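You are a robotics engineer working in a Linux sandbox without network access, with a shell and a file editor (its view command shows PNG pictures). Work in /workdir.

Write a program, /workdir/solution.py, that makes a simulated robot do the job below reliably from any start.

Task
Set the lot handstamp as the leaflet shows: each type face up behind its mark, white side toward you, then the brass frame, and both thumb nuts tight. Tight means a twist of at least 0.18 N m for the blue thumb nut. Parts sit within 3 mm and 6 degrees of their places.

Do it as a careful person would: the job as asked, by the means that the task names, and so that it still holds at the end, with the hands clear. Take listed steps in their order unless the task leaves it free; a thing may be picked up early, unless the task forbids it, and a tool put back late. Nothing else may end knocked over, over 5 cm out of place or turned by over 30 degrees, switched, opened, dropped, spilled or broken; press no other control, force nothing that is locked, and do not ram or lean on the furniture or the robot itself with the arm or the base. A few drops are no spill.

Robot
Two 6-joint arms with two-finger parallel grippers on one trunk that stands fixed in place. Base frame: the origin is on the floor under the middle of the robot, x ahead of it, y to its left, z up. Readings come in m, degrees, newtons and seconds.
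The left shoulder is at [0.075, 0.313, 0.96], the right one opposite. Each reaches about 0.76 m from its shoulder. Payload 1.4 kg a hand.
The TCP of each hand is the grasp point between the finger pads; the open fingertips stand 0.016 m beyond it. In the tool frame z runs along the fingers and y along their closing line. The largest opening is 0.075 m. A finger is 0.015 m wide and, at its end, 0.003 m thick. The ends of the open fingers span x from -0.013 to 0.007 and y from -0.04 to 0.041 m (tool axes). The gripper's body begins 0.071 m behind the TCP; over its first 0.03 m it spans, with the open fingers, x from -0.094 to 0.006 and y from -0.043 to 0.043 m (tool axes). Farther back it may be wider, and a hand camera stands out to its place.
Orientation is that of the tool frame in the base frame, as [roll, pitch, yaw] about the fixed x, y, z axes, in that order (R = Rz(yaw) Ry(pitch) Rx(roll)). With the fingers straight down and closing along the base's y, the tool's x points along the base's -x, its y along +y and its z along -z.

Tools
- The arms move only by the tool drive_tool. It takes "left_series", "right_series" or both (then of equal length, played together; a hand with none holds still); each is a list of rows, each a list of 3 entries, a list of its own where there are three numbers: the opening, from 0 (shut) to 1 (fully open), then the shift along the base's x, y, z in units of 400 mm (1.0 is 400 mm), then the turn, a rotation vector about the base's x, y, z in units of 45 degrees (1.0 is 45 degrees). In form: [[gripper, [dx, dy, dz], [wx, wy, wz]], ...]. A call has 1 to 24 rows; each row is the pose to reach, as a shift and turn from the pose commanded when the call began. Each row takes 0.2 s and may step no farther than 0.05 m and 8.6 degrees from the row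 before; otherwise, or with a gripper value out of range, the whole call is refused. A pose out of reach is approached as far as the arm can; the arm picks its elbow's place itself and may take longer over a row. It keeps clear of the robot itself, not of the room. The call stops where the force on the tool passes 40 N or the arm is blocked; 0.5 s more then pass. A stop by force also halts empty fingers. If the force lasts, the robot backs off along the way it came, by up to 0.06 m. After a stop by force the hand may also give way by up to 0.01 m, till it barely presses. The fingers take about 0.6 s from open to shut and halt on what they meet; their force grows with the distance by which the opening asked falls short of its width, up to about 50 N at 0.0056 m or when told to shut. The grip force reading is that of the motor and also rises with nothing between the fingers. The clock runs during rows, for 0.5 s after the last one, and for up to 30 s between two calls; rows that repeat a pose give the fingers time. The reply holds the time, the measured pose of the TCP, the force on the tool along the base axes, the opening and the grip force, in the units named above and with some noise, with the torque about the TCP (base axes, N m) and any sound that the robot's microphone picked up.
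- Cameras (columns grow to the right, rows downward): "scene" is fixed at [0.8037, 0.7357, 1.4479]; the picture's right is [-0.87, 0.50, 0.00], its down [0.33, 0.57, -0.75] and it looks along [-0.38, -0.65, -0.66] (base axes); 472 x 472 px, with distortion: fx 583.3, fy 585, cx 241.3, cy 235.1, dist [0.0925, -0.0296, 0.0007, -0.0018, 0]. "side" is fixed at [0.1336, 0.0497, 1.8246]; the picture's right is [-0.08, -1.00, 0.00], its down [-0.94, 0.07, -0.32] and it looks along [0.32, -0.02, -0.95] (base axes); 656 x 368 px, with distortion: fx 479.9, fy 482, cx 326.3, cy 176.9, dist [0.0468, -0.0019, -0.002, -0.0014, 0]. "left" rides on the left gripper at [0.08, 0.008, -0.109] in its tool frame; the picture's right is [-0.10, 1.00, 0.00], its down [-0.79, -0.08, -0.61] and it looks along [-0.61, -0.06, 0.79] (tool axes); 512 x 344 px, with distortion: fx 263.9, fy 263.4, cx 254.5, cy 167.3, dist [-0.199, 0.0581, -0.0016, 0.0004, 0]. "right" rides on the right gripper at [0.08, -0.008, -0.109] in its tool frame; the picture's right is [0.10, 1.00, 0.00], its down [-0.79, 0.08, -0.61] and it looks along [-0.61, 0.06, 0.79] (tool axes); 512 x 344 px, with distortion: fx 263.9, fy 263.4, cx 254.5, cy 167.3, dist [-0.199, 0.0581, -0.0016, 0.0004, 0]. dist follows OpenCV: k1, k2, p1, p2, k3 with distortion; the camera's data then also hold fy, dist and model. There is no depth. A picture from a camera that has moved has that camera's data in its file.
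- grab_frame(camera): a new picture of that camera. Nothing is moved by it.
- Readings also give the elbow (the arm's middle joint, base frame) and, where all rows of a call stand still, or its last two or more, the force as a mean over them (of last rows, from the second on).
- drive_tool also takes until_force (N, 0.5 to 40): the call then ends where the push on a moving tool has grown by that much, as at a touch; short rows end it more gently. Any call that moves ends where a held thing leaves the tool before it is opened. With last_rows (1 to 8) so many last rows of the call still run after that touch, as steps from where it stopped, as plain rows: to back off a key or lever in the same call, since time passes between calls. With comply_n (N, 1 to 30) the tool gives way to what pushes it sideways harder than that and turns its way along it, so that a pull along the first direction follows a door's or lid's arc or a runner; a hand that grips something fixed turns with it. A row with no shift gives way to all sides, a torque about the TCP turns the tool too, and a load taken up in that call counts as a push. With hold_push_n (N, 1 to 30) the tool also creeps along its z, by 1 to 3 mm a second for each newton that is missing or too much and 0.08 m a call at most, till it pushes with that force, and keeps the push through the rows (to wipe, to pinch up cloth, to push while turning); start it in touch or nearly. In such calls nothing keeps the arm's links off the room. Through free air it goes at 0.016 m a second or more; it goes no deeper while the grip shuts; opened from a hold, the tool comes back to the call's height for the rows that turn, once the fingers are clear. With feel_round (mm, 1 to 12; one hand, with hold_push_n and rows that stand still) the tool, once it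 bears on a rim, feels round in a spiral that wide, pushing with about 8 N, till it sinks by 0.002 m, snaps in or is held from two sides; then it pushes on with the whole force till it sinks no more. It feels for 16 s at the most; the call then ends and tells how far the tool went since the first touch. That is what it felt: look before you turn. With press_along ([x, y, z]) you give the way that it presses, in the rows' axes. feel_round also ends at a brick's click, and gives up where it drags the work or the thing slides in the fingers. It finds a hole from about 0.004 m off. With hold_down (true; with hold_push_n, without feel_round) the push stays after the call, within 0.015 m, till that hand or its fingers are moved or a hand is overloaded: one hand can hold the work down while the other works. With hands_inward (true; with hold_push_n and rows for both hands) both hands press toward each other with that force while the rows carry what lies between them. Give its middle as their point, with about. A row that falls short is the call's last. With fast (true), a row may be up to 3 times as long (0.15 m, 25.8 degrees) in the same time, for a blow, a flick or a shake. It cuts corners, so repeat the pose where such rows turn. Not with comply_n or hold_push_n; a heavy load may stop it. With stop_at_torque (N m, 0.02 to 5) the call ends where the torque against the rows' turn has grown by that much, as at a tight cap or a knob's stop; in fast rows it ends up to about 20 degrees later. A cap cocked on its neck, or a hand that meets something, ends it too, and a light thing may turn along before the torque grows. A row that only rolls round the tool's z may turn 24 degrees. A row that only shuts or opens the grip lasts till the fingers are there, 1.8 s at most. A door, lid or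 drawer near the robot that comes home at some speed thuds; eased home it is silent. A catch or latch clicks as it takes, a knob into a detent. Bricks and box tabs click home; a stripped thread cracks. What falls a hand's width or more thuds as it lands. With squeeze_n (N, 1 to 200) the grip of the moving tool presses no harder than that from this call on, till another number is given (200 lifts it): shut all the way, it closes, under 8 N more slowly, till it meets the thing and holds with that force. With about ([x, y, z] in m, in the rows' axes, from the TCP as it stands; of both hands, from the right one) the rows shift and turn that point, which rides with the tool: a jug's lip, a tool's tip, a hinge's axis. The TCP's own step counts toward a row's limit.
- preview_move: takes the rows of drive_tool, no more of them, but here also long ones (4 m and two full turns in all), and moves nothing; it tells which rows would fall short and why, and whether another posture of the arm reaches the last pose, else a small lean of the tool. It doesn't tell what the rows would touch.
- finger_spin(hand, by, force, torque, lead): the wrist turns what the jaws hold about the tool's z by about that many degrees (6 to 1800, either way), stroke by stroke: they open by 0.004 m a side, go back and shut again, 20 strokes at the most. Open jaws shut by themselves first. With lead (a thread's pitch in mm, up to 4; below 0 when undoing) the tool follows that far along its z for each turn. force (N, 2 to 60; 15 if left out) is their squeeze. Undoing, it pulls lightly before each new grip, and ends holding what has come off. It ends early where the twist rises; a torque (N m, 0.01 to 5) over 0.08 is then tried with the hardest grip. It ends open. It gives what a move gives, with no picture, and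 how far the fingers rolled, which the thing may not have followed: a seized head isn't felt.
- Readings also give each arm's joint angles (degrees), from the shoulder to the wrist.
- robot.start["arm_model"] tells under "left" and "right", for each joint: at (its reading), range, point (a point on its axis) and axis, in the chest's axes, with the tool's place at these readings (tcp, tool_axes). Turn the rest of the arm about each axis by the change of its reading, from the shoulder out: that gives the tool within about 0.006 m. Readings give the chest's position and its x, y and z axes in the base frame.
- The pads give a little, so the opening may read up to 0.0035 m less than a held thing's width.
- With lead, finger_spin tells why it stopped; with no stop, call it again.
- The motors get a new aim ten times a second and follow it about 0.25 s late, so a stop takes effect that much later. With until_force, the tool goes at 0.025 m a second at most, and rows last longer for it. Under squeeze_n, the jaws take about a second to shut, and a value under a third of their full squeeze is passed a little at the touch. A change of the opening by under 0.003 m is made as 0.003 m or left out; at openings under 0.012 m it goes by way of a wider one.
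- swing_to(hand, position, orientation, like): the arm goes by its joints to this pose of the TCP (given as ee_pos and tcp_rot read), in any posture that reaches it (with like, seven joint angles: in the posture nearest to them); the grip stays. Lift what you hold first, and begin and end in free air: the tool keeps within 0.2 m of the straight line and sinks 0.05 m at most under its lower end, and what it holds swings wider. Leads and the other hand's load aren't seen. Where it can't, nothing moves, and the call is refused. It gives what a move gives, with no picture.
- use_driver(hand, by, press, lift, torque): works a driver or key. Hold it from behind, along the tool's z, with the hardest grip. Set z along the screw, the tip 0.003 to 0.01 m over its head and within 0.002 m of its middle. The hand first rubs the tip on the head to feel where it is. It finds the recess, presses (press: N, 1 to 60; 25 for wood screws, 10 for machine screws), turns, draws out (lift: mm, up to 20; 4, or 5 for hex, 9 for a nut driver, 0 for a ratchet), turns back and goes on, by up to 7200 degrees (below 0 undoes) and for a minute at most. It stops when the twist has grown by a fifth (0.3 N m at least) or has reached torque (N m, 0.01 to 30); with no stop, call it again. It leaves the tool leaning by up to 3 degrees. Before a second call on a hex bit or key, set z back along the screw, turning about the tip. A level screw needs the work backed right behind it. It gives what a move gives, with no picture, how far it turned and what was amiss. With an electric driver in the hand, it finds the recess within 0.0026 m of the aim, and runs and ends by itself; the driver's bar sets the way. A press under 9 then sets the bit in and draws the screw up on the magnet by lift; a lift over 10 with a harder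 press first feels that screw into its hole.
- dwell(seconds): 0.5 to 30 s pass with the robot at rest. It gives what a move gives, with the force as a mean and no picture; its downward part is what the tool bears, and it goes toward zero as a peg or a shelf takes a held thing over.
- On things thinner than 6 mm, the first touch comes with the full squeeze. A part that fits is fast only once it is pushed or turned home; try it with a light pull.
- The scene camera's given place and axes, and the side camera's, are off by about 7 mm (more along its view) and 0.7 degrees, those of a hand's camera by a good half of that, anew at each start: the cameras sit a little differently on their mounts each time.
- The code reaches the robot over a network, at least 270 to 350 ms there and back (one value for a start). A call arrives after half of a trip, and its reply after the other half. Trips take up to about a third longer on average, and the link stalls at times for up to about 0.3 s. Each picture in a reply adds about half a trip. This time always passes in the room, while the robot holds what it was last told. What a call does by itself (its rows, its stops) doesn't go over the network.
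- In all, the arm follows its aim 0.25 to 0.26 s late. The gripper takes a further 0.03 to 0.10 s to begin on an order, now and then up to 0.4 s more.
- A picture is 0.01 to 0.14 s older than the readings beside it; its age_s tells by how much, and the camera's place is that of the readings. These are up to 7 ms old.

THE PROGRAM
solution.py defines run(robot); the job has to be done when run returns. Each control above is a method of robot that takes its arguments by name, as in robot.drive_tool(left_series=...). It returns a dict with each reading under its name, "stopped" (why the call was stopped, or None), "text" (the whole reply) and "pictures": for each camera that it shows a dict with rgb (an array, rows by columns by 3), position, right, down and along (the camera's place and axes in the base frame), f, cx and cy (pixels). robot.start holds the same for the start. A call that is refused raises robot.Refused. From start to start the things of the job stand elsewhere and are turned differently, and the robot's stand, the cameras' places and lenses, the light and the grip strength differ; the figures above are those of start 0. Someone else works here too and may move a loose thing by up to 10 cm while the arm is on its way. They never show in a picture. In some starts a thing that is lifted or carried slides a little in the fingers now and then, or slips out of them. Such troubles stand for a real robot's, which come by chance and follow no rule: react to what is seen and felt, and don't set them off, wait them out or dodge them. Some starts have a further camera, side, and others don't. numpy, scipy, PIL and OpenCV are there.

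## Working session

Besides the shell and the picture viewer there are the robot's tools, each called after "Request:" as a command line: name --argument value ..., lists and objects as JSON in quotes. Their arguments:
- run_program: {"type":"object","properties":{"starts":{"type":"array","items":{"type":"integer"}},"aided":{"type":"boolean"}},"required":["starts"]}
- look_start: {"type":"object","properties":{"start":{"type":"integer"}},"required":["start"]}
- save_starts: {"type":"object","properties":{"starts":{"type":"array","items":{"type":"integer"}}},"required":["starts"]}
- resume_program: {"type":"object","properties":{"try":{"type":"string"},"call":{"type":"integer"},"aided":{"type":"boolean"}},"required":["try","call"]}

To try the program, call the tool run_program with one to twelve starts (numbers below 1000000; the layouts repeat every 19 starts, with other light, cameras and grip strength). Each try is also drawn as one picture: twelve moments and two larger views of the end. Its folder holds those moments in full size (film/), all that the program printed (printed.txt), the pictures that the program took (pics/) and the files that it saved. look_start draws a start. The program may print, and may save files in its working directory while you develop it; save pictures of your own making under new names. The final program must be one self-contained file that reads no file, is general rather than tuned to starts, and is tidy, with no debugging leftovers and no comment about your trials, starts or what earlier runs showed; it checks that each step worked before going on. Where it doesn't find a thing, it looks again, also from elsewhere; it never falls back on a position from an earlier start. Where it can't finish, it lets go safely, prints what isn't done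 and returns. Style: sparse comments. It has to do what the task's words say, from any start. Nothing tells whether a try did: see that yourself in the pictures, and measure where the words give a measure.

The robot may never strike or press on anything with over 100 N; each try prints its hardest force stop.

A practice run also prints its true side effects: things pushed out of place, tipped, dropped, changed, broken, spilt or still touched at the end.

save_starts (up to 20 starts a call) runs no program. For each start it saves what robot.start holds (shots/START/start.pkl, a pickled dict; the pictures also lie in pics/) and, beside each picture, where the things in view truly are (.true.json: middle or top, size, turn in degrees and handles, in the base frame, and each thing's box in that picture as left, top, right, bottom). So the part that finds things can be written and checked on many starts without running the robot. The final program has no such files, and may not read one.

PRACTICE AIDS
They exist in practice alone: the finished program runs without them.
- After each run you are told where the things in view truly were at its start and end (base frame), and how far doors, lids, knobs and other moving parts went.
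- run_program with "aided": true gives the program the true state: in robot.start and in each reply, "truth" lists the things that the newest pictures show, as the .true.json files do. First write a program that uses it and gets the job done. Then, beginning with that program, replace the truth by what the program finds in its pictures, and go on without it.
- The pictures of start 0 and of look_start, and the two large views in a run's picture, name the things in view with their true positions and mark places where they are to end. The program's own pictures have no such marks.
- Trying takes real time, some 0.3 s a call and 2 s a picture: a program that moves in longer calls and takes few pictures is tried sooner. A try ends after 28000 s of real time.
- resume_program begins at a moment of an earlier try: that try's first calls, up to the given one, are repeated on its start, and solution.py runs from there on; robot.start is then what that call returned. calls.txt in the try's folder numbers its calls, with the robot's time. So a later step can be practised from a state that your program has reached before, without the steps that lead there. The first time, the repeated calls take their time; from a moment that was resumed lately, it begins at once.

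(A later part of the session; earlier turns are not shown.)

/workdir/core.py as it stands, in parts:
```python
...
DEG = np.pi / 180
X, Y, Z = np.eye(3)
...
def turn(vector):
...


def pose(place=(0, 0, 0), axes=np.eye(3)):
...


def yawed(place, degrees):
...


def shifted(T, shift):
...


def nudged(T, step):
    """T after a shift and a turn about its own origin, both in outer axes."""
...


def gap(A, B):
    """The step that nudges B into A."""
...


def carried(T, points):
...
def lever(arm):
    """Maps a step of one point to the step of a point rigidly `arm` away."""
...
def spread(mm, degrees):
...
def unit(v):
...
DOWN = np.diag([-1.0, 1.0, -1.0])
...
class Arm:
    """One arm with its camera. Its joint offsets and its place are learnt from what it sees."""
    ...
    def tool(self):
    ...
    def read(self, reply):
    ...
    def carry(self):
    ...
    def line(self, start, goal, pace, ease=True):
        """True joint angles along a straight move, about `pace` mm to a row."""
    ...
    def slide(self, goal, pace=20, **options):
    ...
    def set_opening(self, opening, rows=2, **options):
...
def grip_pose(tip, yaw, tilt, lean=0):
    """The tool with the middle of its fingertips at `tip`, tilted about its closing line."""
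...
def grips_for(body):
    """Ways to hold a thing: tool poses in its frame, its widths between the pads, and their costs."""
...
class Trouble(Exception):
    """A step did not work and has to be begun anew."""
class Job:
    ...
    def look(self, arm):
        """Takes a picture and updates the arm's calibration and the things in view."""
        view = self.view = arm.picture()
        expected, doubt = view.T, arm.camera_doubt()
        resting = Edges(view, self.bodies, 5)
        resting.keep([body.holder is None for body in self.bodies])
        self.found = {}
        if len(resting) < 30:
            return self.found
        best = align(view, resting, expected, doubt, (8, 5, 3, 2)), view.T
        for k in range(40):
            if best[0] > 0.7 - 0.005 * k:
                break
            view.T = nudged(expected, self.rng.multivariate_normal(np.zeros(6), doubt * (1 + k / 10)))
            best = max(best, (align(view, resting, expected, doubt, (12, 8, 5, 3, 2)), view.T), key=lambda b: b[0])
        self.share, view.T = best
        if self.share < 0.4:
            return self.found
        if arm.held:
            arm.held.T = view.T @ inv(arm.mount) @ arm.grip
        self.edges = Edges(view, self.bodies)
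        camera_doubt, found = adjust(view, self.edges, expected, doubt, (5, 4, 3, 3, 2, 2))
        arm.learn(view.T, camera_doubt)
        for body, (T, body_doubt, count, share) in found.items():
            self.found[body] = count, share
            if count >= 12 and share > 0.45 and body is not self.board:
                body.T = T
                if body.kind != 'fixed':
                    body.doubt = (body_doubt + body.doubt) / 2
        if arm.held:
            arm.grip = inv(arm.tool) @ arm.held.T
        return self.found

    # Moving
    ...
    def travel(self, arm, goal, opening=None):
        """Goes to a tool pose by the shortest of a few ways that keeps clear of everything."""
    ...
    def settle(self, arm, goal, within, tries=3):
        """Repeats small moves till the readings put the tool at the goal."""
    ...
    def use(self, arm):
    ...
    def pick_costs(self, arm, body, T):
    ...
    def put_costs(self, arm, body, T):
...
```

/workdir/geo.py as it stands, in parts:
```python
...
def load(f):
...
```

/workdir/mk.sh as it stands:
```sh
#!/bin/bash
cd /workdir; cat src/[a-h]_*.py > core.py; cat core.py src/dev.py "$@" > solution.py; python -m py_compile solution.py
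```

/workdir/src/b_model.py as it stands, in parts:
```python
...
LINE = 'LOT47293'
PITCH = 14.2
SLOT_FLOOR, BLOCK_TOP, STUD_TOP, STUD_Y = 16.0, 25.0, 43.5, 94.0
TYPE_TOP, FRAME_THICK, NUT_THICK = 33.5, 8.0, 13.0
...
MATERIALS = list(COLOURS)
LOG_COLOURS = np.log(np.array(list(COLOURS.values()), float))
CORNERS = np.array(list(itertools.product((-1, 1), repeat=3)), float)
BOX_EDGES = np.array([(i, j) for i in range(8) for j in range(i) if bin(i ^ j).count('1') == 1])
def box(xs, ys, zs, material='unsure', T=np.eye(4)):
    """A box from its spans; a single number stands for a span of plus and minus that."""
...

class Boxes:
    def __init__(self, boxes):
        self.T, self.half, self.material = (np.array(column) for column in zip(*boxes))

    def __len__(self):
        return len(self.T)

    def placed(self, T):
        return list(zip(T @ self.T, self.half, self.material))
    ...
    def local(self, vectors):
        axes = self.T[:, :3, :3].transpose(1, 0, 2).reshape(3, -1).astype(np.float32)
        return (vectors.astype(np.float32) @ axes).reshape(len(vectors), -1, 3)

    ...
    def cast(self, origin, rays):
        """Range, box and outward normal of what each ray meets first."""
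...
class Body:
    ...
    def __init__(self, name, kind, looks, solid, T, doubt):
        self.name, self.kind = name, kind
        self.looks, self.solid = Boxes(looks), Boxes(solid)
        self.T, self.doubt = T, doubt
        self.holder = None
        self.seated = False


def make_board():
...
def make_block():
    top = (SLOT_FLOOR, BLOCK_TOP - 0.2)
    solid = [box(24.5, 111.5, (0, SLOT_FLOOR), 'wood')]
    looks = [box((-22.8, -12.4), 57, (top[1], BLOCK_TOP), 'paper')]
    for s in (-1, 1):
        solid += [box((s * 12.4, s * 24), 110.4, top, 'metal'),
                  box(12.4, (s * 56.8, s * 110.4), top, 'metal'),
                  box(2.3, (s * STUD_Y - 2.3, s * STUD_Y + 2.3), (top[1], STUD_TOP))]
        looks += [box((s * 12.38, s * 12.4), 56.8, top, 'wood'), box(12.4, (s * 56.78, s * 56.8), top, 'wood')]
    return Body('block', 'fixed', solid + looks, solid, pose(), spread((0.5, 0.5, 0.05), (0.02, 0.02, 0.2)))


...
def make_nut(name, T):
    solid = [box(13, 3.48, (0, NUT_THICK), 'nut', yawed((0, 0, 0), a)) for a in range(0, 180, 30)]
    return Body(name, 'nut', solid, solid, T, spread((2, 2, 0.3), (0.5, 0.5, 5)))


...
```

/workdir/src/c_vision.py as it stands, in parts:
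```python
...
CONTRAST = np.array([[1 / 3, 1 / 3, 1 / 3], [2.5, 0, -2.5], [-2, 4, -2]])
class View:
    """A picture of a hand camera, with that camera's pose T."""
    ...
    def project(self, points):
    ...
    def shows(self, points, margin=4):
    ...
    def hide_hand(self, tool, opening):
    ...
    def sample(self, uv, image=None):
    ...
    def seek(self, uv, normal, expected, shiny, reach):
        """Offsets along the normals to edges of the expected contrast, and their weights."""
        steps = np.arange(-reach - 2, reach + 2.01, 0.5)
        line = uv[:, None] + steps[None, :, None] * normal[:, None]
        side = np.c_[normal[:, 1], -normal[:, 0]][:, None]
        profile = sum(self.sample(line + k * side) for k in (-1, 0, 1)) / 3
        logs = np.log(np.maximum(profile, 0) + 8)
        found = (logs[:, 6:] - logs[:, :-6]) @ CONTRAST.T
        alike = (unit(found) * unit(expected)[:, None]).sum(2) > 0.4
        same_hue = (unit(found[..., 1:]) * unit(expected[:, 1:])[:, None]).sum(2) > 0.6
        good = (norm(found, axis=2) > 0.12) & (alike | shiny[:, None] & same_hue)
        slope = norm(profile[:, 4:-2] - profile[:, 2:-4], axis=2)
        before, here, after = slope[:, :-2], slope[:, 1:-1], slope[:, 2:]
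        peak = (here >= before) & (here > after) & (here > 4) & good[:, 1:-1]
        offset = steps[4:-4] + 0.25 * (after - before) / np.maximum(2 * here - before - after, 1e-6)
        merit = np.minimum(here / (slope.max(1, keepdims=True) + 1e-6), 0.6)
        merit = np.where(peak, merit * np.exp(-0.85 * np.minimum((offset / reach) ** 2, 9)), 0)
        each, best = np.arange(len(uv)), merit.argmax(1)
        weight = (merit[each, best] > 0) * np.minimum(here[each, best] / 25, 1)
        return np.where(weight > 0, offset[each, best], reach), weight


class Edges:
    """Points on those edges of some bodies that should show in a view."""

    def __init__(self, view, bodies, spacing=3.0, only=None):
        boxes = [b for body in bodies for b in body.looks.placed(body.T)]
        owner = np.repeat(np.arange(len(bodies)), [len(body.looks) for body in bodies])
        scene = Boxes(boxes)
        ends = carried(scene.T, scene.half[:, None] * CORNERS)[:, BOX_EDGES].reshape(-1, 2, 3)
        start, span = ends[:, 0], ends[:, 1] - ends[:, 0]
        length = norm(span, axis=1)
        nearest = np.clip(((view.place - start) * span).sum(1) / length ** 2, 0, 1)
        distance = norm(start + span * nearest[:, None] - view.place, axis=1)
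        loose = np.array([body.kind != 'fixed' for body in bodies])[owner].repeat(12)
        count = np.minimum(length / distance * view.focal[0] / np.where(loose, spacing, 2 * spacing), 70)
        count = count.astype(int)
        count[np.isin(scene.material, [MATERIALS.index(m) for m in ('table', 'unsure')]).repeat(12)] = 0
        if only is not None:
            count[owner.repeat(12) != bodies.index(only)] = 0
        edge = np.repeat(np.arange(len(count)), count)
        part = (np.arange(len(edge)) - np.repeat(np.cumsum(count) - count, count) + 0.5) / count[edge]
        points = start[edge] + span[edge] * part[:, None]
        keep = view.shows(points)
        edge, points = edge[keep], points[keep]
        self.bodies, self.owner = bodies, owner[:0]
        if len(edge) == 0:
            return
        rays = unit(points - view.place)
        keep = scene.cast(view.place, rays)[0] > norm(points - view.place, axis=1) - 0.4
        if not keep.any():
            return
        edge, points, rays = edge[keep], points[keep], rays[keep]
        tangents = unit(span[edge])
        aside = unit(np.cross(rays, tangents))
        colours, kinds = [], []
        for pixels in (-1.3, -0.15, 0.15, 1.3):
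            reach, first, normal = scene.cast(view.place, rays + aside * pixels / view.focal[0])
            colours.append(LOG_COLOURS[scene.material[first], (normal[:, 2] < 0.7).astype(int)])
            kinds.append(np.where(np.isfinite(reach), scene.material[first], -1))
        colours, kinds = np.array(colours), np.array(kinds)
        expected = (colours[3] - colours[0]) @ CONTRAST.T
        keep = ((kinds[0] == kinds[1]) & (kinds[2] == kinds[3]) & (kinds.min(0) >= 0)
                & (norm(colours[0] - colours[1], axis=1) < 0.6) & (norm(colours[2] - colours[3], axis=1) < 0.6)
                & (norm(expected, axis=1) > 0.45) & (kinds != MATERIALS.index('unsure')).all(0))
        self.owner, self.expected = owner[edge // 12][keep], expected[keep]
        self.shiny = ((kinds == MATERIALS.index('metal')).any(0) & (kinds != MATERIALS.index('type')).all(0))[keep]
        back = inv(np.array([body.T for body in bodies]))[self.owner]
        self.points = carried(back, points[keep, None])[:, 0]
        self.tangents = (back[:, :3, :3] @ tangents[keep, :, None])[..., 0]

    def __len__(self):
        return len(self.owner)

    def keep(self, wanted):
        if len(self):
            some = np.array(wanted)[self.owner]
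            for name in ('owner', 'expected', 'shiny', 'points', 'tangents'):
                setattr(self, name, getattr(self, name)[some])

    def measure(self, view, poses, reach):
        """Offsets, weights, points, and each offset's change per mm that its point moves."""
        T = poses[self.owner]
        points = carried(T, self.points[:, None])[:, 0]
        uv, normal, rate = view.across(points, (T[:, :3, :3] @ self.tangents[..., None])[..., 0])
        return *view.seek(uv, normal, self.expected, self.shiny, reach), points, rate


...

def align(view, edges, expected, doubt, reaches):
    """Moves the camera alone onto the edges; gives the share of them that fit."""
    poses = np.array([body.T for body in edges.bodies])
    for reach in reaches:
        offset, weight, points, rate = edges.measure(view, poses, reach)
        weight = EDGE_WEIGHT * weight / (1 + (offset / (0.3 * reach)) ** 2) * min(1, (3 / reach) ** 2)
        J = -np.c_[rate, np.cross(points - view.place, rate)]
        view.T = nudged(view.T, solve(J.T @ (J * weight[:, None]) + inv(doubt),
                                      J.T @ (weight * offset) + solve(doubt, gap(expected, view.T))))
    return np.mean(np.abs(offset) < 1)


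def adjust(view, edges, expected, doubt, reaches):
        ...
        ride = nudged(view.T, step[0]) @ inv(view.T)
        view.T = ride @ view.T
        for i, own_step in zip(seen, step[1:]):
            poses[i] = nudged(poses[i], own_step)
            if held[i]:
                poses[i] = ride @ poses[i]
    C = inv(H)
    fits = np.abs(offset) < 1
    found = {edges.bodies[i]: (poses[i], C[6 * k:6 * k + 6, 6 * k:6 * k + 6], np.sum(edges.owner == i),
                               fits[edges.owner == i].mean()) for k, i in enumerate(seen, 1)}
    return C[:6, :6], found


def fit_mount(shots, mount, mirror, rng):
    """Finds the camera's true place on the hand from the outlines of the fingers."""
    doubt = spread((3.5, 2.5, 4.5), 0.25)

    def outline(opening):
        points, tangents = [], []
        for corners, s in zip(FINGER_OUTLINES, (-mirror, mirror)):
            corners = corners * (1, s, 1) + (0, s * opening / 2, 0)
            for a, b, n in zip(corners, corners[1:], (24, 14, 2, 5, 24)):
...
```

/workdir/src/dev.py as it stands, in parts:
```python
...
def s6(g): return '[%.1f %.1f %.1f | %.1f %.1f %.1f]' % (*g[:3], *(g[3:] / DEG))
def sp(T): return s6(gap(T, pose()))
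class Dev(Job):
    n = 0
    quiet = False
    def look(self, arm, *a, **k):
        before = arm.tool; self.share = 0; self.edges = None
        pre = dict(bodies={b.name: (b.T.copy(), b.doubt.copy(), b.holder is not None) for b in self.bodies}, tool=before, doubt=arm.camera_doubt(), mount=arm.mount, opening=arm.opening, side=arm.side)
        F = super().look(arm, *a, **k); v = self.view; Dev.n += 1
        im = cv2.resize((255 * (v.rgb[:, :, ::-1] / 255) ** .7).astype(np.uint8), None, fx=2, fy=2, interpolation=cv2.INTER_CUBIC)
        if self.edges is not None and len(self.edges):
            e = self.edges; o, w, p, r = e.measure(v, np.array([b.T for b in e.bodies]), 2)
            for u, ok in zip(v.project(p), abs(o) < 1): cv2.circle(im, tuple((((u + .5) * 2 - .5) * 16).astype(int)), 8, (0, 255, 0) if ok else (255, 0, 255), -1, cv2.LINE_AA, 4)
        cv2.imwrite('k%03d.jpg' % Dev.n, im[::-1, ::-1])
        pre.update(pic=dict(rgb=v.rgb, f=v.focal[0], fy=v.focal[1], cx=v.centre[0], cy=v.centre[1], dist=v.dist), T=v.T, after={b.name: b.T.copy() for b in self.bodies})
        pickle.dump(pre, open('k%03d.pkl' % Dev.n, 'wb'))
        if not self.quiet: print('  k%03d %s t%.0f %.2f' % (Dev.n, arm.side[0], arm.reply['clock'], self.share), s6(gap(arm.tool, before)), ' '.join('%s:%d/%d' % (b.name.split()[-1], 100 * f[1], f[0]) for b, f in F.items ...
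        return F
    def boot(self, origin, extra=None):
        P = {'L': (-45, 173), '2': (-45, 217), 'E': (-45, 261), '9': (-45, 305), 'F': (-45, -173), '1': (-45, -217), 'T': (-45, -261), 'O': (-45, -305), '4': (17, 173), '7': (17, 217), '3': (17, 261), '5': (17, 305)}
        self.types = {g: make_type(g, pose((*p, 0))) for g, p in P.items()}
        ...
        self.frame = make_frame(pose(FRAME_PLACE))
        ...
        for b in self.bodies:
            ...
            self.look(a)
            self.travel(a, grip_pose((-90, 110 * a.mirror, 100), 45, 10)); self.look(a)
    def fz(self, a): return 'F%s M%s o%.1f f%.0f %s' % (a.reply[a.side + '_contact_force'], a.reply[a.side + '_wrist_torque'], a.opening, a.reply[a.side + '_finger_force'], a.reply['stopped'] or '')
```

```bash
cd /workdir/runs/007_start10; head -80 printed.txt | cut -c1-190; python ../../tmp/mm.py ../../tmp/m1.png 2 1 0 k0{07,09,11,14,22,46}.jpg
```

```text
mount 0.72 [2.6 -2.5 -2.8 | 0.2 -0.1 0.2]
  k001 l t8 0.76 [1.3 7.3 -1.0 | 2.1 1.1 -2.6] block:84/169 
  k002 l t12 0.86 [-0.2 0.6 1.3 | 0.2 -0.0 -0.0] block:92/289 
mount 0.66 [1.6 -1.4 4.7 | 0.3 -0.1 0.2]
  k003 r t23 0.31 [0.0 0.0 0.0 | 0.0 0.0 0.0]  
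  k004 r t28 0.77 [2.5 -8.5 -0.5 | -2.3 0.5 2.3] block:91/181 
L left 197 [0.4 1.9] [-0.0 1.7 36.7 | -7.9 -7.9 -89.8] 0.9599406719207764
  k005 l t38 0.72 [1.1 1.6 1.1 | -0.2 -0.3 0.3] block:87/41 L:64/73 2:67/56 
  k006 l t40 0.72 [0.3 -0.4 0.6 | -0.1 -0.1 0.0] block:96/28 L:55/89 2:72/80 4:75/83 
 above [-0.2 0.2 20.5 | 0.2 0.0 0.9] [-45.5 172.9 0.0 | -0.2 0.2 -0.5]
 at [-0.6 0.4 -0.4 | -0.0 0.0 -0.2]
  k007 l t42 0.72 [0.1 -0.4 0.3 | -0.1 -0.0 -0.2] block:83/6 L:60/104 2:63/118 4:79/100 7:76/123 
 at [-0.5 -0.1 -0.1 | -0.1 -0.0 0.1]
 shut F[0.1, 0.4, 1.2] M[0.01, -0.01, 0.04] o15.6 f15  [-0.8 -1.1 -1.1 | -0.2 -0.1 -0.1]
  k008 l t45 0.74 [0.4 0.5 -0.2 | 0.0 0.0 0.0] block:94/18 L:61/34 2:65/123 4:78/102 7:77/110 held [-45.8 172.9 0.2 | -0.0 0.1 -1.0]
  k009 l t47 0.78 [-0.5 -0.5 -0.4 | 0.0 0.0 -0.2] block:97/38 L:74/50 held [-45.6 172.2 49.0 | 0.7 -0.3 -1.0]
 grip [0.2 0.6 -0.7 | -1.1 0.4 -0.5] F[-0.5, -0.7, -0.8] M[0.02, -0.05, 0.01] o15.6 f16 
  k010 l t51 0.70 [4.0 2.5 -2.1 | 0.3 0.2 0.0] block:95/262 L:70/51 held [0.5 -45.5 57.2 | 0.8 3.0 0.3]
  k011 l t55 0.79 [-0.9 0.3 -1.7 | 0.0 0.3 0.1] block:96/247 L:39/51 held [-2.6 -46.0 28.2 | 0.1 3.9 0.0]
 hover [-3.0 3.6 12.2 | 0.1 3.9 0.0] F[0.1, -0.1, 0.3] M[-0.02, 0.01, -0.02] o15.6 f16 
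 down [-1.0 1.2 7.5 | 0.1 3.2 -0.1] F[0.5, -0.7, 0.4] M[-0.07, 0.03, 0.02] o15.6 f16 
  k012 l t57 0.85 [0.6 0.5 0.1 | -0.1 0.1 0.2] block:97/272 L:41/46 held [-0.0 -47.5 23.8 | 0.0 3.4 0.0]
 swept [0.3 2.1 4.4 | 0.0 3.6 0.1] F[-2.8, 2.8, 0.2] M[-0.03, 0.0, 0.06] o15.6 f16 
  k013 l t60 0.83 [-1.0 -0.7 -0.1 | -0.0 0.2 -0.1] block:97/282 L:39/48 held [-0.4 -47.6 20.3 | 0.0 3.8 0.0]
 home [-0.5 2.4 -0.3 | 0.5 0.4 -0.1] F[1.2, -1.7, 1.9] M[0.06, -0.03, -0.01] o15.6 f16 
  k014 l t62 0.87 [-0.0 0.9 -0.7 | 0.0 0.1 0.2] block:96/265 L:28/28 held [-0.2 -46.4 14.9 | 0.6 0.5 0.1]
 grip [-0.1 -0.3 -0.6 | -1.9 0.6 -0.7]
 open F[0.6, 0.4, 0.4] M[0.0, 0.02, 0.0] o26.5 f0 
  k015 l t66 0.77 [-0.2 0.2 -0.5 | 0.2 -0.1 -0.0] block:90/211 L:42/63 
 left at [-0.5 3.1 -1.0 | 0.5 0.2 0.0]
O right 84 [inf  1.] [0.0 4.0 36.5 | 0.0 0.0 90.0] 0.5698986053466797
  k016 r t77 0.71 [-0.9 4.9 -0.5 | 0.7 0.0 -0.1] T:61/62 O:46/67 
  k017 r t79 0.73 [-0.3 2.3 0.0 | 0.2 0.1 -0.0] T:63/71 O:35/96 
 above [-0.1 1.7 19.9 | 0.4 0.1 0.2] [-45.3 -304.4 0.1 | -0.1 -0.2 2.9]
 at [-0.7 -0.2 0.4 | -0.2 0.1 0.2]
  k018 r t81 0.68 [-0.2 0.5 0.0 | 0.1 0.0 -0.0] T:55/80 O:39/113 1:80/75 
 at [-0.9 0.3 0.4 | -0.1 0.1 0.2]
 shut F[0.4, -0.1, 1.9] M[0.03, -0.02, -0.02] o15.3 f16  [-0.7 -0.9 -1.1 | -0.4 -0.1 0.0]
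  k019 r t84 0.74 [0.0 0.4 -0.0 | 0.0 0.0 0.0] T:44/38 O:43/64 1:72/68 held [-45.3 -304.0 0.1 | -0.1 -0.2 3.0]
  k020 r t86 0.82 [-0.4 -0.1 -0.0 | -0.0 0.0 -0.1] O:61/59 held [-45.7 -304.3 48.7 | -0.6 -1.2 1.7]
 grip [0.1 -0.8 -0.8 | 0.2 0.8 1.4] F[0.4, 1.0, -0.8] M[-0.01, -0.01, 0.02] o15.3 f16 
  k021 r t91 0.78 [1.1 -1.4 -3.5 | -0.2 0.3 0.1] block:87/140 L:80/35 O:69/83 held [-1.1 -33.3 53.8 | -0.3 3.4 0.4]
  k022 r t95 0.78 [0.9 -0.4 -0.1 | -0.1 -0.0 -0.0] block:88/159 L:65/41 O:39/71 held [-2.5 -33.3 29.6 | -0.2 3.9 0.3]
 hover [-1.7 1.8 13.6 | -0.3 3.9 -0.1] F[-2.9, -2.5, 0.5] M[-0.04, 0.01, -0.02] o15.3 f16 
 down [-1.0 2.1 8.1 | 0.3 3.2 -0.1] F[1.6, 1.1, 3.8] M[-0.06, 0.07, -0.03] o15.3 f16 
  k023 r t97 0.81 [-1.2 -0.7 -0.8 | -0.2 0.3 -0.0] block:89/162 L:64/39 O:39/66 held [-3.2 -33.8 23.9 | 0.1 3.4 0.2]
 swept [0.2 0.3 4.5 | -0.0 3.8 -0.0] F[-3.8, -1.6, 0.4] M[-0.02, -0.03, -0.01] o15.3 f16 
  k024 r t100 0.89 [-0.3 0.1 -0.6 | -0.0 0.1 0.1] block:99/113 L:73/34 O:59/47 held [-0.8 -34.9 19.6 | 0.2 3.6 0.4]
 home [-0.1 2.6 -0.1 | 0.5 -0.1 0.0] F[1.3, 1.3, 1.2] M[-0.01, 0.01, 0.02] o15.3 f16 
  k025 r t103 0.77 [0.6 -2.0 -0.9 | -0.2 0.1 0.1] block:87/166 L:70/48 O:52/42 held [-0.4 -34.6 15.0 | 0.1 -0.0 0.5]
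 grip [0.3 -1.1 -0.3 | 0.2 1.4 1.3]
 open F[0.4, 0.6, -0.3] M[0.03, 0.04, 0.0] o26.2 f0 
  k026 r t106 0.83 [0.1 -0.3 -0.9 | -0.0 0.1 -0.2] block:93/266 L:94/19 O:42/59 
 left at [0.4 0.2 -1.0 | 0.0 -0.0 0.1]
T right 83 [10.7  0.3] [0.0 2.0 36.5 | 0.0 0.0 90.0] 0.5115532875061035
  k027 r t110 0.76 [1.6 2.1 1.4 | 0.3 -0.5 0.2] T:51/70 
  k028 r t114 0.75 [1.3 0.3 0.6 | 0.1 -0.3 0.1] 1:57/59 T:54/114 
 above [0.2 -1.1 20.2 | -0.1 0.3 0.5] [-45.4 -260.7 0.1 | -0.7 0.2 -0.1]
 at [-1.1 0.4 -0.4 | -0.1 -0.1 -0.1]
  k029 r t116 0.73 [0.7 -1.6 0.3 | 0.1 -0.0 -0.2] 1:42/61 T:45/111 1:74/74 
 at [-0.2 -1.1 -0.1 | -0.0 -0.1 -0.1]
 shut F[1.3, -0.2, -0.5] M[0.03, 0.02, 0.02] o15.3 f17  [-0.9 -1.2 -1.5 | 0.1 -0.1 -0.1]
  k030 r t119 0.74 [0.3 0.1 0.1 | 0.0 -0.1 0.0] 1:32/37 T:33/53 1:73/80 held [-45.3 -260.7 0.4 | -0.7 0.1 -0.3]
  k031 r t121 0.82 [-0.2 0.3 0.1 | -0.0 -0.1 0.1] T:72/58 held [-45.1 -260.0 52.4 | 0.3 -1.8 -0.8]
 grip [0.5 -1.2 -1.2 | -1.0 1.7 0.4] F[-0.1, -0.3, -0.7] M[-0.02, -0.02, -0.01] o15.3 f17 
  k032 r t125 0.90 [-0.8 -1.0 -1.4 | -0.2 0.3 -0.0] block:97/134 L:85/20 T:57/64 O:57/40 held [-5.0 -17.3 55.8 | -0.4 4.1 0.4]
  k033 r t132 0.84 [-0.1 -0.7 -1.0 | 0.0 0.2 -0.2] block:88/171 L:70/40 T:32/50 O:54/51 held [-3.8 -21.1 25.7 | -0.1 4.1 -0.2]
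 hover [-3.1 0.4 9.7 | -0.1 4.0 -0.2] F[-0.6, -1.3, 0.9] M[0.03, -0.03, 0.03] o15.3 f16 
 down [-1.5 2.1 2.5 | 0.0 3.2 0.5] F[-0.7, 1.4, 0.3] M[-0.02, -0.05, 0.01] o15.3 f16 
  k034 r t134 0.77 [1.0 -1.7 -0.5 | 0.0 0.0 -0.3] block:89/94 L:64/50 T:31/29 O:69/39 held [-1.2 -20.8 18.1 | 0.0 3.2 0.3]
 swept [1.9 2.2 4.9 | -0.0 3.5 0.2] F[0.9, 0.9, 0.0] M[-0.03, 0.0, 0.0] o15.3 f16 
  k035 r t137 0.83 [-1.7 0.2 -0.8 | -0.2 0.3 0.2] block:90/108 L:71/49 T:52/38 O:65/41 held [-0.7 -19.3 20.2 | -0.2 3.5 0.8]
 home [0.6 1.8 -0.1 | 0.2 -0.1 0.1] F[1.6, 1.5, -0.3] M[-0.03, 0.01, 0.01] o15.3 f16 
  k036 r t140 0.73 [-0.1 -1.7 -0.6 | -0.3 0.2 -0.0] block:81/138 L:60/68 T:37/29 O:74/51 held [-0.3 -21.2 15.2 | 0.0 0.1 0.1]
 grip [0.4 -2.1 -0.3 | -0.7 1.8 -0.4]
 open F[1.7, 0.4, -0.7] M[0.02, 0.01, 0.05] o26.5 f0 
  k037 r t143 0.88 [0.1 -0.1 -0.3 | 0.0 0.0 -0.1] block:95/260 L:87/24 T:48/60 O:78/19 
 left at [1.0 0.7 -1.5 | 0.1 0.9 -0.1]
4 left 200 [4.7 7.3] [-0.0 7.3 36.3 | -15.7 -15.7 -89.0] 0.5042562484741211
  k038 l t154 0.74 [1.1 -3.2 2.0 | -0.0 -0.4 -0.6] block:86/155 4:65/83 
```

View /workdir/tmp/m1.png

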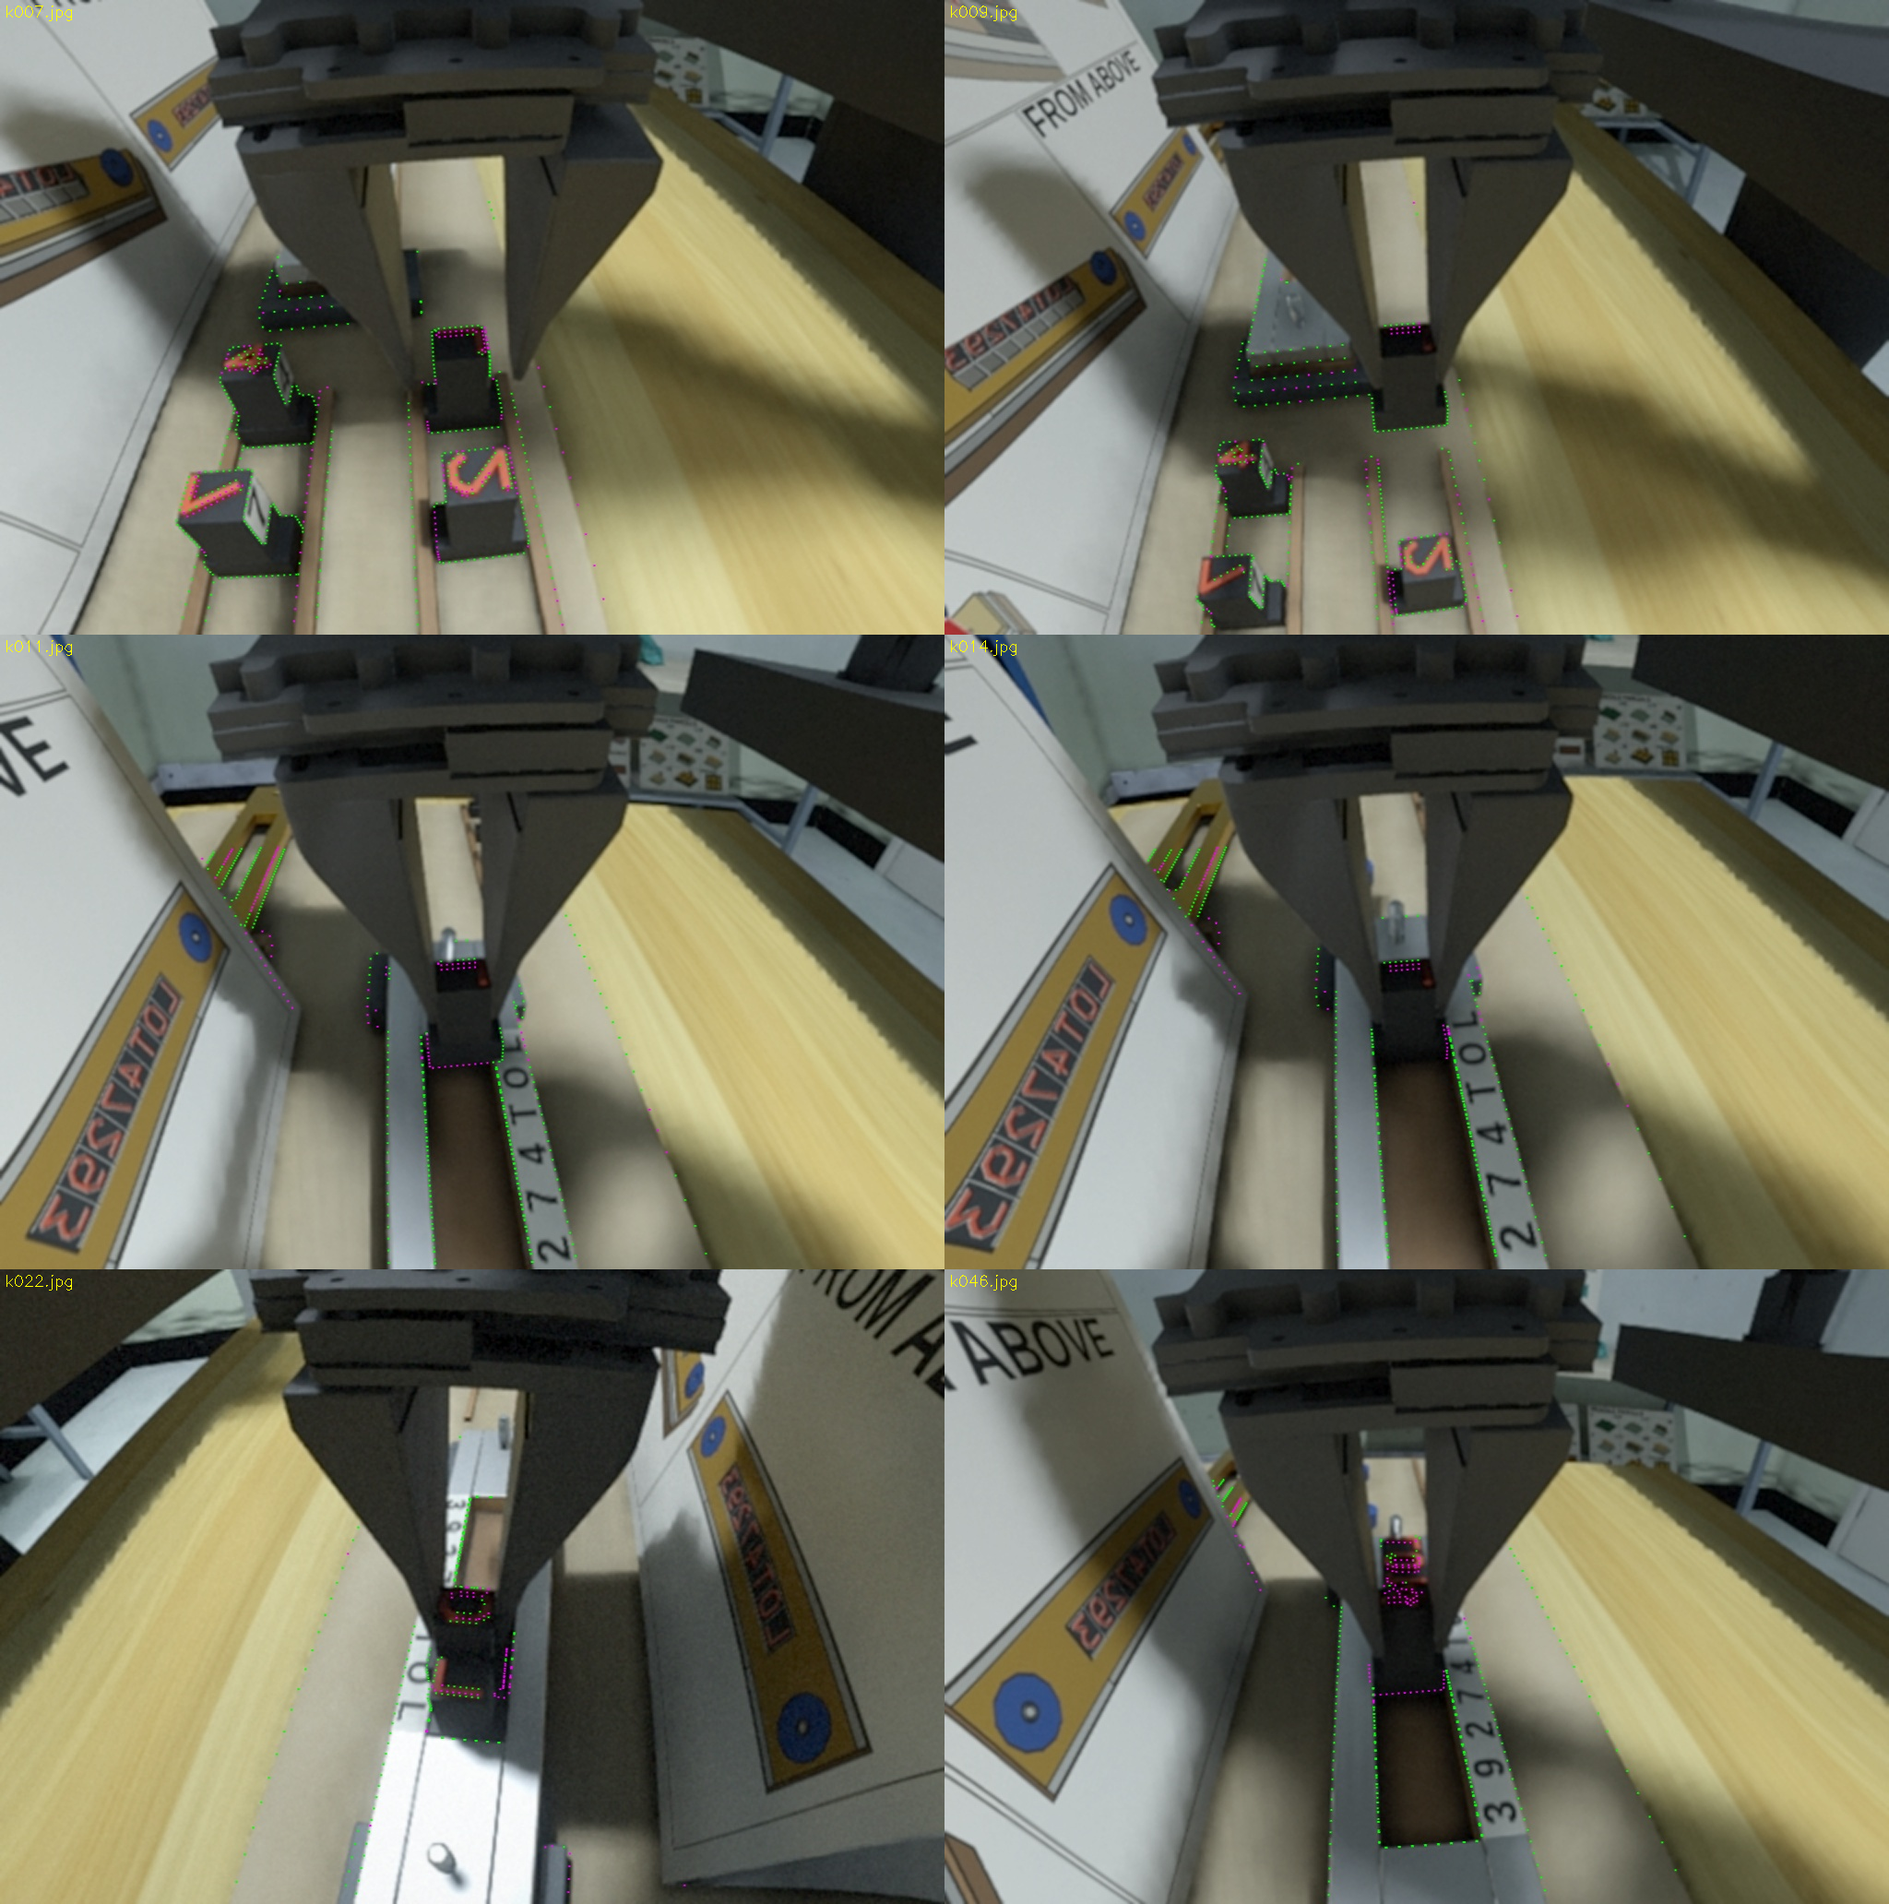

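```bash
cd /workdir/src; python - <<'E'
s=open('b_model.py').read()
s=s.replace('''        self.seated = False
''','''        self.seated = False
        self.print_edges = np.empty((0, 2, 3))
''')
s=s.replace('''                  box(12.4, (s * 56.8, s * 110.4), top, 'metal'),
                  box(2.3, (s * STUD_Y - 2.3, s * STUD_Y + 2.3), (top[1], STUD_TOP))]
''','''                  box(12.4, (s * 56.8, s * 110.4), top, 'metal')]
        solid += prism(2.6, 8, (top[1], STUD_TOP), 'metal', (0, s * STUD_Y, 0))
''')
s=s.replace('''class Boxes:''','''def prism(radius, sides, zs, material, place=(0, 0, 0)):
    return [box(radius, radius * np.tan(np.pi / sides), zs, material, yawed(place, a))
            for a in np.arange(0, 180, 360 / sides)]


class Boxes:''')
s=s.replace("[box(13, 3.48, (0, NUT_THICK), 'nut', yawed((0, 0, 0), a)) for a in range(0, 180, 30)]","prism(13, 12, (0, NUT_THICK), 'nut')")
open('b_model.py','w').write(s)

s=open('c_vision.py').read()
a=s.index('class Edges:');b=s.index('    def __len__(self):',a)
s=s[:a]+'''class Edges:
    """Points on those edges of some bodies that should show in a view."""

    def __init__(self, view, bodies, spacing=3.0, only=None):
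        self.bodies = bodies
        wanted = np.array([only is None or body in only for body in bodies])
        scene = Boxes([b for body in bodies for b in body.looks.placed(body.T)])
        owner = np.repeat(np.arange(len(bodies)), [12 * len(body.looks) for body in bodies])
        ends = carried(scene.T, scene.half[:, None] * CORNERS)[:, BOX_EDGES].reshape(-1, 2, 3)
        start, span = ends[:, 0], ends[:, 1] - ends[:, 0]
        length = norm(span, axis=1)
        nearest = np.clip(((view.place - start) * span).sum(1) / length ** 2, 0, 1)
        distance = norm(start + span * nearest[:, None] - view.place, axis=1)
        count = np.minimum(length / distance * view.focal[0] / (spacing * (1 + (length > 30))), 70).astype(int)
        count *= wanted[owner] & ~np.isin(scene.material, [TABLE_TOP, UNSURE]).repeat(12)
        edge = np.repeat(np.arange(len(count)), count)
        part = (np.arange(len(edge)) - np.repeat(np.cumsum(count) - count, count) + 0.5) / count[edge]
        points, tangents, owner = start[edge] + span[edge] * part[:, None], unit(span[edge]), owner[edge]
        for i in np.flatnonzero(wanted):
            printed = bodies[i].print_edges
            points = np.vstack([points, carried(bodies[i].T, printed[:, 0])])
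            tangents = np.vstack([tangents, printed[:, 1] @ bodies[i].T[:3, :3].T])
            owner = np.r_[owner, np.full(len(printed), i)]
        some = np.flatnonzero(view.shows(points))
        sight = points[some] - view.place
        some = some[scene.cast(view.place, unit(sight))[0] > norm(sight, axis=1) - 0.4]
        rays = unit(points[some] - view.place)
        aside = unit(np.cross(rays, tangents[some]))
        colours, kinds = [], []
        for pixels in (-1.3, -0.15, 0.15, 1.3):
            reach, first, normal = scene.cast(view.place, rays + aside * pixels / view.focal[0])
            colours.append(LOG_COLOURS[scene.material[first], (normal[:, 2] < 0.7).astype(int)])
            kinds.append(np.where(np.isfinite(reach), scene.material[first], UNSURE))
        colours, kinds = np.array(colours), np.array(kinds)
        expected = (colours[3] - colours[0]) @ CONTRAST.T
        expected[some >= len(edge)] = X
        keep = ((kinds[0] == kinds[1]) & (kinds[2] == kinds[3]) & (kinds != UNSURE).all(0)
                & (norm(colours[0] - colours[1], axis=1) < 0.6) & (norm(colours[2] - colours[3], axis=1) < 0.6)
                & (norm(expected, axis=1) > 0.45))
        some = some[keep]
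        self.owner, self.expected = owner[some], expected[keep]
        self.shiny = ((kinds == METAL).any(0) & (kinds != BLACK).all(0))[keep]
        back = inv(np.array([body.T for body in bodies]))[self.owner]
        self.points = carried(back, points[some, None])[:, 0]
        self.tangents = (back[:, :3, :3] @ tangents[some, :, None])[..., 0]

'''+s[b:]
a=s.index('    def keep(self, wanted):');b=s.index('    def measure(self, view')
s=s[:a]+s[b:]
s=s.replace('''        weight = (merit[each, best] > 0) * np.minimum(here[each, best] / 25, 1)
        return np.where(weight > 0, offset[each, best], reach), weight
''','''        weight = (merit[each, best] > 0) * np.minimum(here[each, best] / 25, 1)
        offset = np.where(weight > 0, offset[each, best], reach)
        middle = len(steps) // 2
        self.lit = profile[:, middle - 4:middle + 5].max((1, 2)) > 32
        return offset, weight
''')
s=s.replace('''    return np.mean(np.abs(offset) < 1)
''','''    return share_of(np.abs(offset) < 1, view.lit)[1]
''')
s=s.replace('''def align(''','''def share_of(fits, lit):
    """How many edge points could be judged, and the share of them that fit."""
    count = np.sum(fits | lit)
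    return count, fits.sum() / max(count, 1)


def align(''')
s=s.replace('''C[6 * k:6 * k + 6, 6 * k:6 * k + 6], np.sum(edges.owner == i),
                               fits[edges.owner == i].mean()) for k, i in enumerate(seen, 1)}''','''C[6 * k:6 * k + 6, 6 * k:6 * k + 6],
                               *share_of(fits[edges.owner == i], view.lit[edges.owner == i]))
             for k, i in enumerate(seen, 1)}''')
s=s.replace('''def fit_mount(''','''def learn_marks(view, block):
    """Edge points of the marks printed along the slot, each with its tangent."""
    x, y = np.meshgrid(np.arange(-20.5, -14, 1.5), np.arange(-55, 55, 0.1), indexing='ij')
    points = np.stack([x, y, np.full_like(x, BLOCK_TOP)], -1)
    placed = carried(block.T, points)
    shade = np.log(np.maximum(view.sample(view.project(placed)).mean(-1), 1))
    slope = np.roll(shade, -4, 1) - np.roll(shade, 4, 1)
    steep = cv2.GaussianBlur(np.abs(slope), (9, 1), 0)
    peak = (steep >= cv2.dilate(steep, np.ones((1, 11)))) & (steep > 0.2) & view.shows(placed) & (np.abs(y) < 54)
    return np.stack([points[peak], -np.sign(slope[peak])[:, None] * X], 1)


def fit_mount(''')
open('c_vision.py','w').write(s)
s=open('b_model.py').read()
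s=s.replace("LOG_COLOURS =","TABLE_TOP, UNSURE, METAL, BLACK = (MATERIALS.index(m) for m in ('table', 'unsure', 'metal', 'type'))\nLOG_COLOURS =")
s=s.replace(".reshape(len(vectors), -1, 3)",".reshape(len(vectors), len(self), 3)")
open('b_model.py','w').write(s)

s=open('f_job.py').read()
s=s.replace('''        resting = Edges(view, self.bodies, 5)
        resting.keep([body.holder is None for body in self.bodies])
''','''        resting = Edges(view, self.bodies, 5, [body for body in self.bodies if body.holder is None])
''')
s=s.replace('''            arm.held.T = view.T @ inv(arm.mount) @ arm.grip
''','''            tool = view.T @ inv(arm.mount)
            arm.held.T = tool @ arm.grip
            A = lever(arm.held.T[:3, 3] - carried(tool, 10 * Z[None])[0]) @ np.kron(np.eye(2), tool[:3, :3])
            arm.held.doubt = A @ spread((0.7, 0.3, 0.7), (0.4, 1.5, 0.4)) @ A.T
''')
s=s.replace('''        for body, (T, body_doubt, count, share) in found.items():
            self.found[body] = count, share
            if count >= 12 and share > 0.45 and body is not self.board:
                body.T = T
                if body.kind != 'fixed':
                    body.doubt = (body_doubt + body.doubt) / 2
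        if arm.held:
            arm.grip = inv(arm.tool) @ arm.held.T
''','''        for body, (T, body_doubt, count, share) in found.items():
            self.found[body] = count, share
            if count < 12 or share < 0.45 or body is self.board:
                continue
            if body.holder:
                arm.grip = arm.mount @ inv(view.T) @ T
            else:
                body.T, body.doubt = T, (body_doubt + body.doubt) / 2
        arm.carry()
''')
s+='''    # Handling

    def pick(self, arm, body, way):
        grips, widths, _ = grips_for(body)
        grip, width = grips[way], widths[way]
        self.use(arm)
        self.travel(arm, shifted(body.T @ grip, Z * 45), width + 14)
        self.look(arm)
        self.settle(arm, shifted(body.T @ grip, Z * 21), 2, 2)
        self.look(arm)
        self.settle(arm, body.T @ grip, 1.2)
        planned = inv(grip)
        step = gap(inv(arm.tool) @ body.T, planned) * (1, 0, 1, 0, 1, 0)
        arm.set_opening(0, squeeze_n={'type': 20, 'nut': 25, 'frame': 200}[body.kind])
        if abs(arm.opening - width) > 3.5:
            arm.set_opening(width + 14)
            raise Trouble('missed the ' + body.name)
        arm.held, body.holder, arm.grip = body, arm, nudged(planned, step)
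        self.look(arm)
        arm.slide(shifted(arm.tool, Z * 45))
        self.look(arm)

    def release(self, arm, extra=9):
        body = arm.held
        arm.set_opening(arm.opening + extra)
        arm.held = body.holder = None
        body.doubt = spread((1, 1, 1), (1.5, 1.5, 2))

    def work(self, arm, poses, pace):
        """Takes the held thing through some poses that may lie beyond what it touches."""
        tools = [arm.tool] + [T @ inv(arm.grip) for T in poses]
        paces = np.broadcast_to(pace, len(poses))
        return arm.follow(np.vstack([arm.line(a, b, p, False) for a, b, p in zip(tools, tools[1:], paces)]),
                          touching=True)

    def seat_type(self, arm, place):
        def at(x, y, z, tip=3.5):
            return self.block.T @ pose((x, place + y, SLOT_FLOOR + z), turn(Y * tip * DEG))
        self.travel(arm, at(-2, 5, 44) @ inv(arm.grip))
        self.look(arm)
        self.settle(arm, at(-2, 4, 17) @ inv(arm.grip), 1.5, 2)
        self.look(arm)
        self.work(arm, [at(-2, -1, 14), at(-2, -1, 5), at(3, -1, 3), at(1, -1, -1, 0), at(0, -4, -3, 0)], (3, 4, 2, 4, 2))
        self.look(arm)

'''
open('f_job.py','w').write(s)
s=open('dev.py').read()
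s=s.replace("""            self.travel(a, grip_pose((-90, 110 * a.mirror, 100), 45, 10)); self.look(a)
""","""            self.travel(a, grip_pose((-70, 110 * a.mirror, 100), 45 * -a.mirror, 10)); self.look(a)
        self.travel(a, grip_pose((10, 0, 85), 0, 20), 75); self.look(a); self.look(a)
        self.block.print_edges = learn_marks(self.view, self.block); print('marks', len(self.block.print_edges)); self.look(a)
    def ck(self, name):
        r = self.robot; self.robot = None
        for a in self.arms: a.robot = None
        pickle.dump((self, Dev.n), open(name + '.ck', 'wb')); self.robot = r
        for a in self.arms: a.robot = r
        print('checkpoint', name, 'call', r.n)
    def choose(self, b, goal, pen=0):
        G, W, C = grips_for(b)
        cost = np.array([C + self.pick_costs(a, b, b.T) + self.put_costs(a, b, goal) + pen for a in self.arms])
        ai, k = np.unravel_index(cost.argmin(), cost.shape); a = self.arms[ai]; print(b.name, a.side, k, cost.min(1), sp(G[k] @ inv(pose(axes=DOWN))))
        return a, k
""")
s=s.replace("class Dev(Job):","""class Proxy:
    def __init__(s, r): s.r = r; s.n = 0; s.start = r.start; s.Refused = r.Refused; s.log = []
    def __getattr__(s, k):
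        f = getattr(s.r, k)
        def g(**kw):
            s.n += 1; out = f(**kw); s.last = out
            s.log.append((k, kw, {a: b for a, b in out.items() if a != 'pictures'}))
            return out
        return g
def resume(robot, f):
    class U(pickle.Unpickler):
        def find_class(s, m, n): return globals()[n] if n in globals() and isinstance(globals()[n], type) else super().find_class(m, n)
    j, Dev.n = U(open('/workdir/runs/' + f, 'rb')).load(); j.robot = robot
    for a in j.arms: a.robot = robot
    return j
LOG = []
_follow = Arm.follow
def follow(self, path, opening=None, touching=False, **o):
    r0, a0, s0 = self.reading, self.aim, self.sag.copy(); d = _follow(self, path, opening, touching, **o)
    LOG.append(dict(side=self.side, r0=r0, a0=a0, sag=s0, path=path - self.offsets - self.slack, aim=self.aim, r=self.reading, touching=touching, done=d, held=self.held and self.held.kind))
    return d
Arm.follow = follow
def run(robot):
    p = Proxy(robot)
    try: main(p)
    except Exception: traceback.print_exc(file=sys.stdout)
    pickle.dump((LOG, p.log), open('log.pkl', 'wb'))
class Dev(Job):""")
s=s.replace("pre = dict(bodies","pre = dict(marks=self.block.print_edges, bodies")
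open('dev.py','w').write(s)
E
cat > x2.py <<'E'
import types as _t
sys.modules.setdefault(__name__, _t.ModuleType(__name__)).__dict__.update(globals())
def main(robot):
    j = Dev(robot); j.boot((428, 0, 722), {'nut 0': yawed((20, -176, 0), 29)})
    for i, g in enumerate(LINE):
        b = j.types[g]; goal = j.block.T @ pose((0, (i - 3.5) * PITCH, SLOT_FLOOR))
        a, k = j.choose(b, goal, (grips_for(b)[1] < 15) * 50)
        j.pick(a, b, k); j.seat_type(a, (i - 3.5) * PITCH); print(' home', s6(gap(b.T, goal)), j.fz(a))
        j.release(a); a.slide(shifted(a.tool, Z * 40)); j.look(a); print(' left at', s6(gap(b.T, goal)))
    j.travel(a, grip_pose((10, 0, 90), 0, 20), 75); j.look(a); j.look(a)
    for g in LINE: print(g, sp(inv(j.block.T) @ j.types[g].T))
    j.ck('types')
E
cd ..; ./mk.sh src/x2.py; cat > tmp/t2.py <<'E'
import sys;sys.path.insert(0,'.')
from core import *
import pickle
P={'L':(-45,173),'2':(-45,217),'E':(-45,261),'9':(-45,305),'F':(-45,-173),'1':(-45,-217),'T':(-45,-261),'O':(-45,-305),'4':(17,173),'7':(17,217),'3':(17,261),'5':(17,305)}
bl=make_block();bodies=[make_board(),bl]
d=pickle.load(open('runs/005_start10/l05.pkl','rb'));t,R,_=pickle.load(open('tmp/poses3.pkl','rb'))['l05']
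v=View(d['pic'],pose(t*1000,R));bl.print_edges=learn_marks(v,bl);print(len(bl.print_edges))
for k in(14,22,46):
    d=pickle.load(open('runs/007_start10/k%03d.pkl'%k,'rb'));v=View(d['pic'],d['T']);v.hide_hand(d['T']@inv(d['mount']),d['opening'])
    e=Edges(v,bodies);o,w,p,r=e.measure(v,np.array([b.T for b in bodies]),3);m=(e.expected==X).all(1);print(m.sum(),np.round(o[m],1))
E
python tmp/t2.py
```

```text
111
79 [ 0.3  0.3  0.7  0.1 -1.3  1.2 -0.1  1.  -0.5  1.3  0.   1.4  0.1  3.
 -1.3  0.2  0.2  0.1  0.9 -0.3  1.1 -0.3  0.9  0.   0.6  0.6 -0.   1.2
 -0.2  2.9 -2.8  0.1  0.4 -0.4  1.2  0.3  0.7 -0.3  1.1 -0.3  0.9  3.
 -0.6  1.5 -0.6  0.8 -0.3  0.3  0.6 -1.2  3.   1.2  0.2 -0.3  1.2 -0.3
  2.1 -0.6  0.7  0.2 -1.5  3.   3.  -0.   3.   0.5 -2.5 -0.8  0.8  2.5
 -2.8  0.4 -1.3  3.   3.   3.   3.   3.   3. ]
58 [-1.3  1.7 -0.4  1.2 -2.5  2.6 -1.3 -1.3  1.6 -1.3  2.2 -1.5  2.3 -1.4
  3.   1.7 -1.2  1.7 -1.8  2.4  1.   2.1 -0.8  3.   2.5  2.2 -0.8  2.
 -1.1  1.8 -2.3  3.   1.  -0.1  1.6  1.8 -1.5  3.   1.5  1.8 -1.4  3.
  1.5  1.4  3.   3.  -2.4  3.   0.6  3.   1.6 -1.6  1.2 -2.1  1.6 -1.5
 -2.1  1.5]
74 [ 0.7  1.2  0.6  1.1  0.4  1.   0.2  1.9 -0.2  0.2  0.6 -0.3 -1.   1.5
  3.  -1.3  1.2  0.2  3.   3.   0.9  1.1  0.2  1.7 -1.2 -0.2  1.1  2.3
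 -1.1  2.1 -0.7 -0.   2.6  3.  -0.4  1.1  0.1  0.5  0.1 -0.5  1.2 -0.5
  1.5  0.8 -0.5  0.2  1.4 -0.4  0.5  1.6 -0.9  3.   3.   0.3 -1.4  3.
  3.   0.1 -1.1  2.4  3.  -0.5  0.7  3.   0.9  3.  -2.6 -0.5  3.   3.
  3.   3.   3.   3. ]
```

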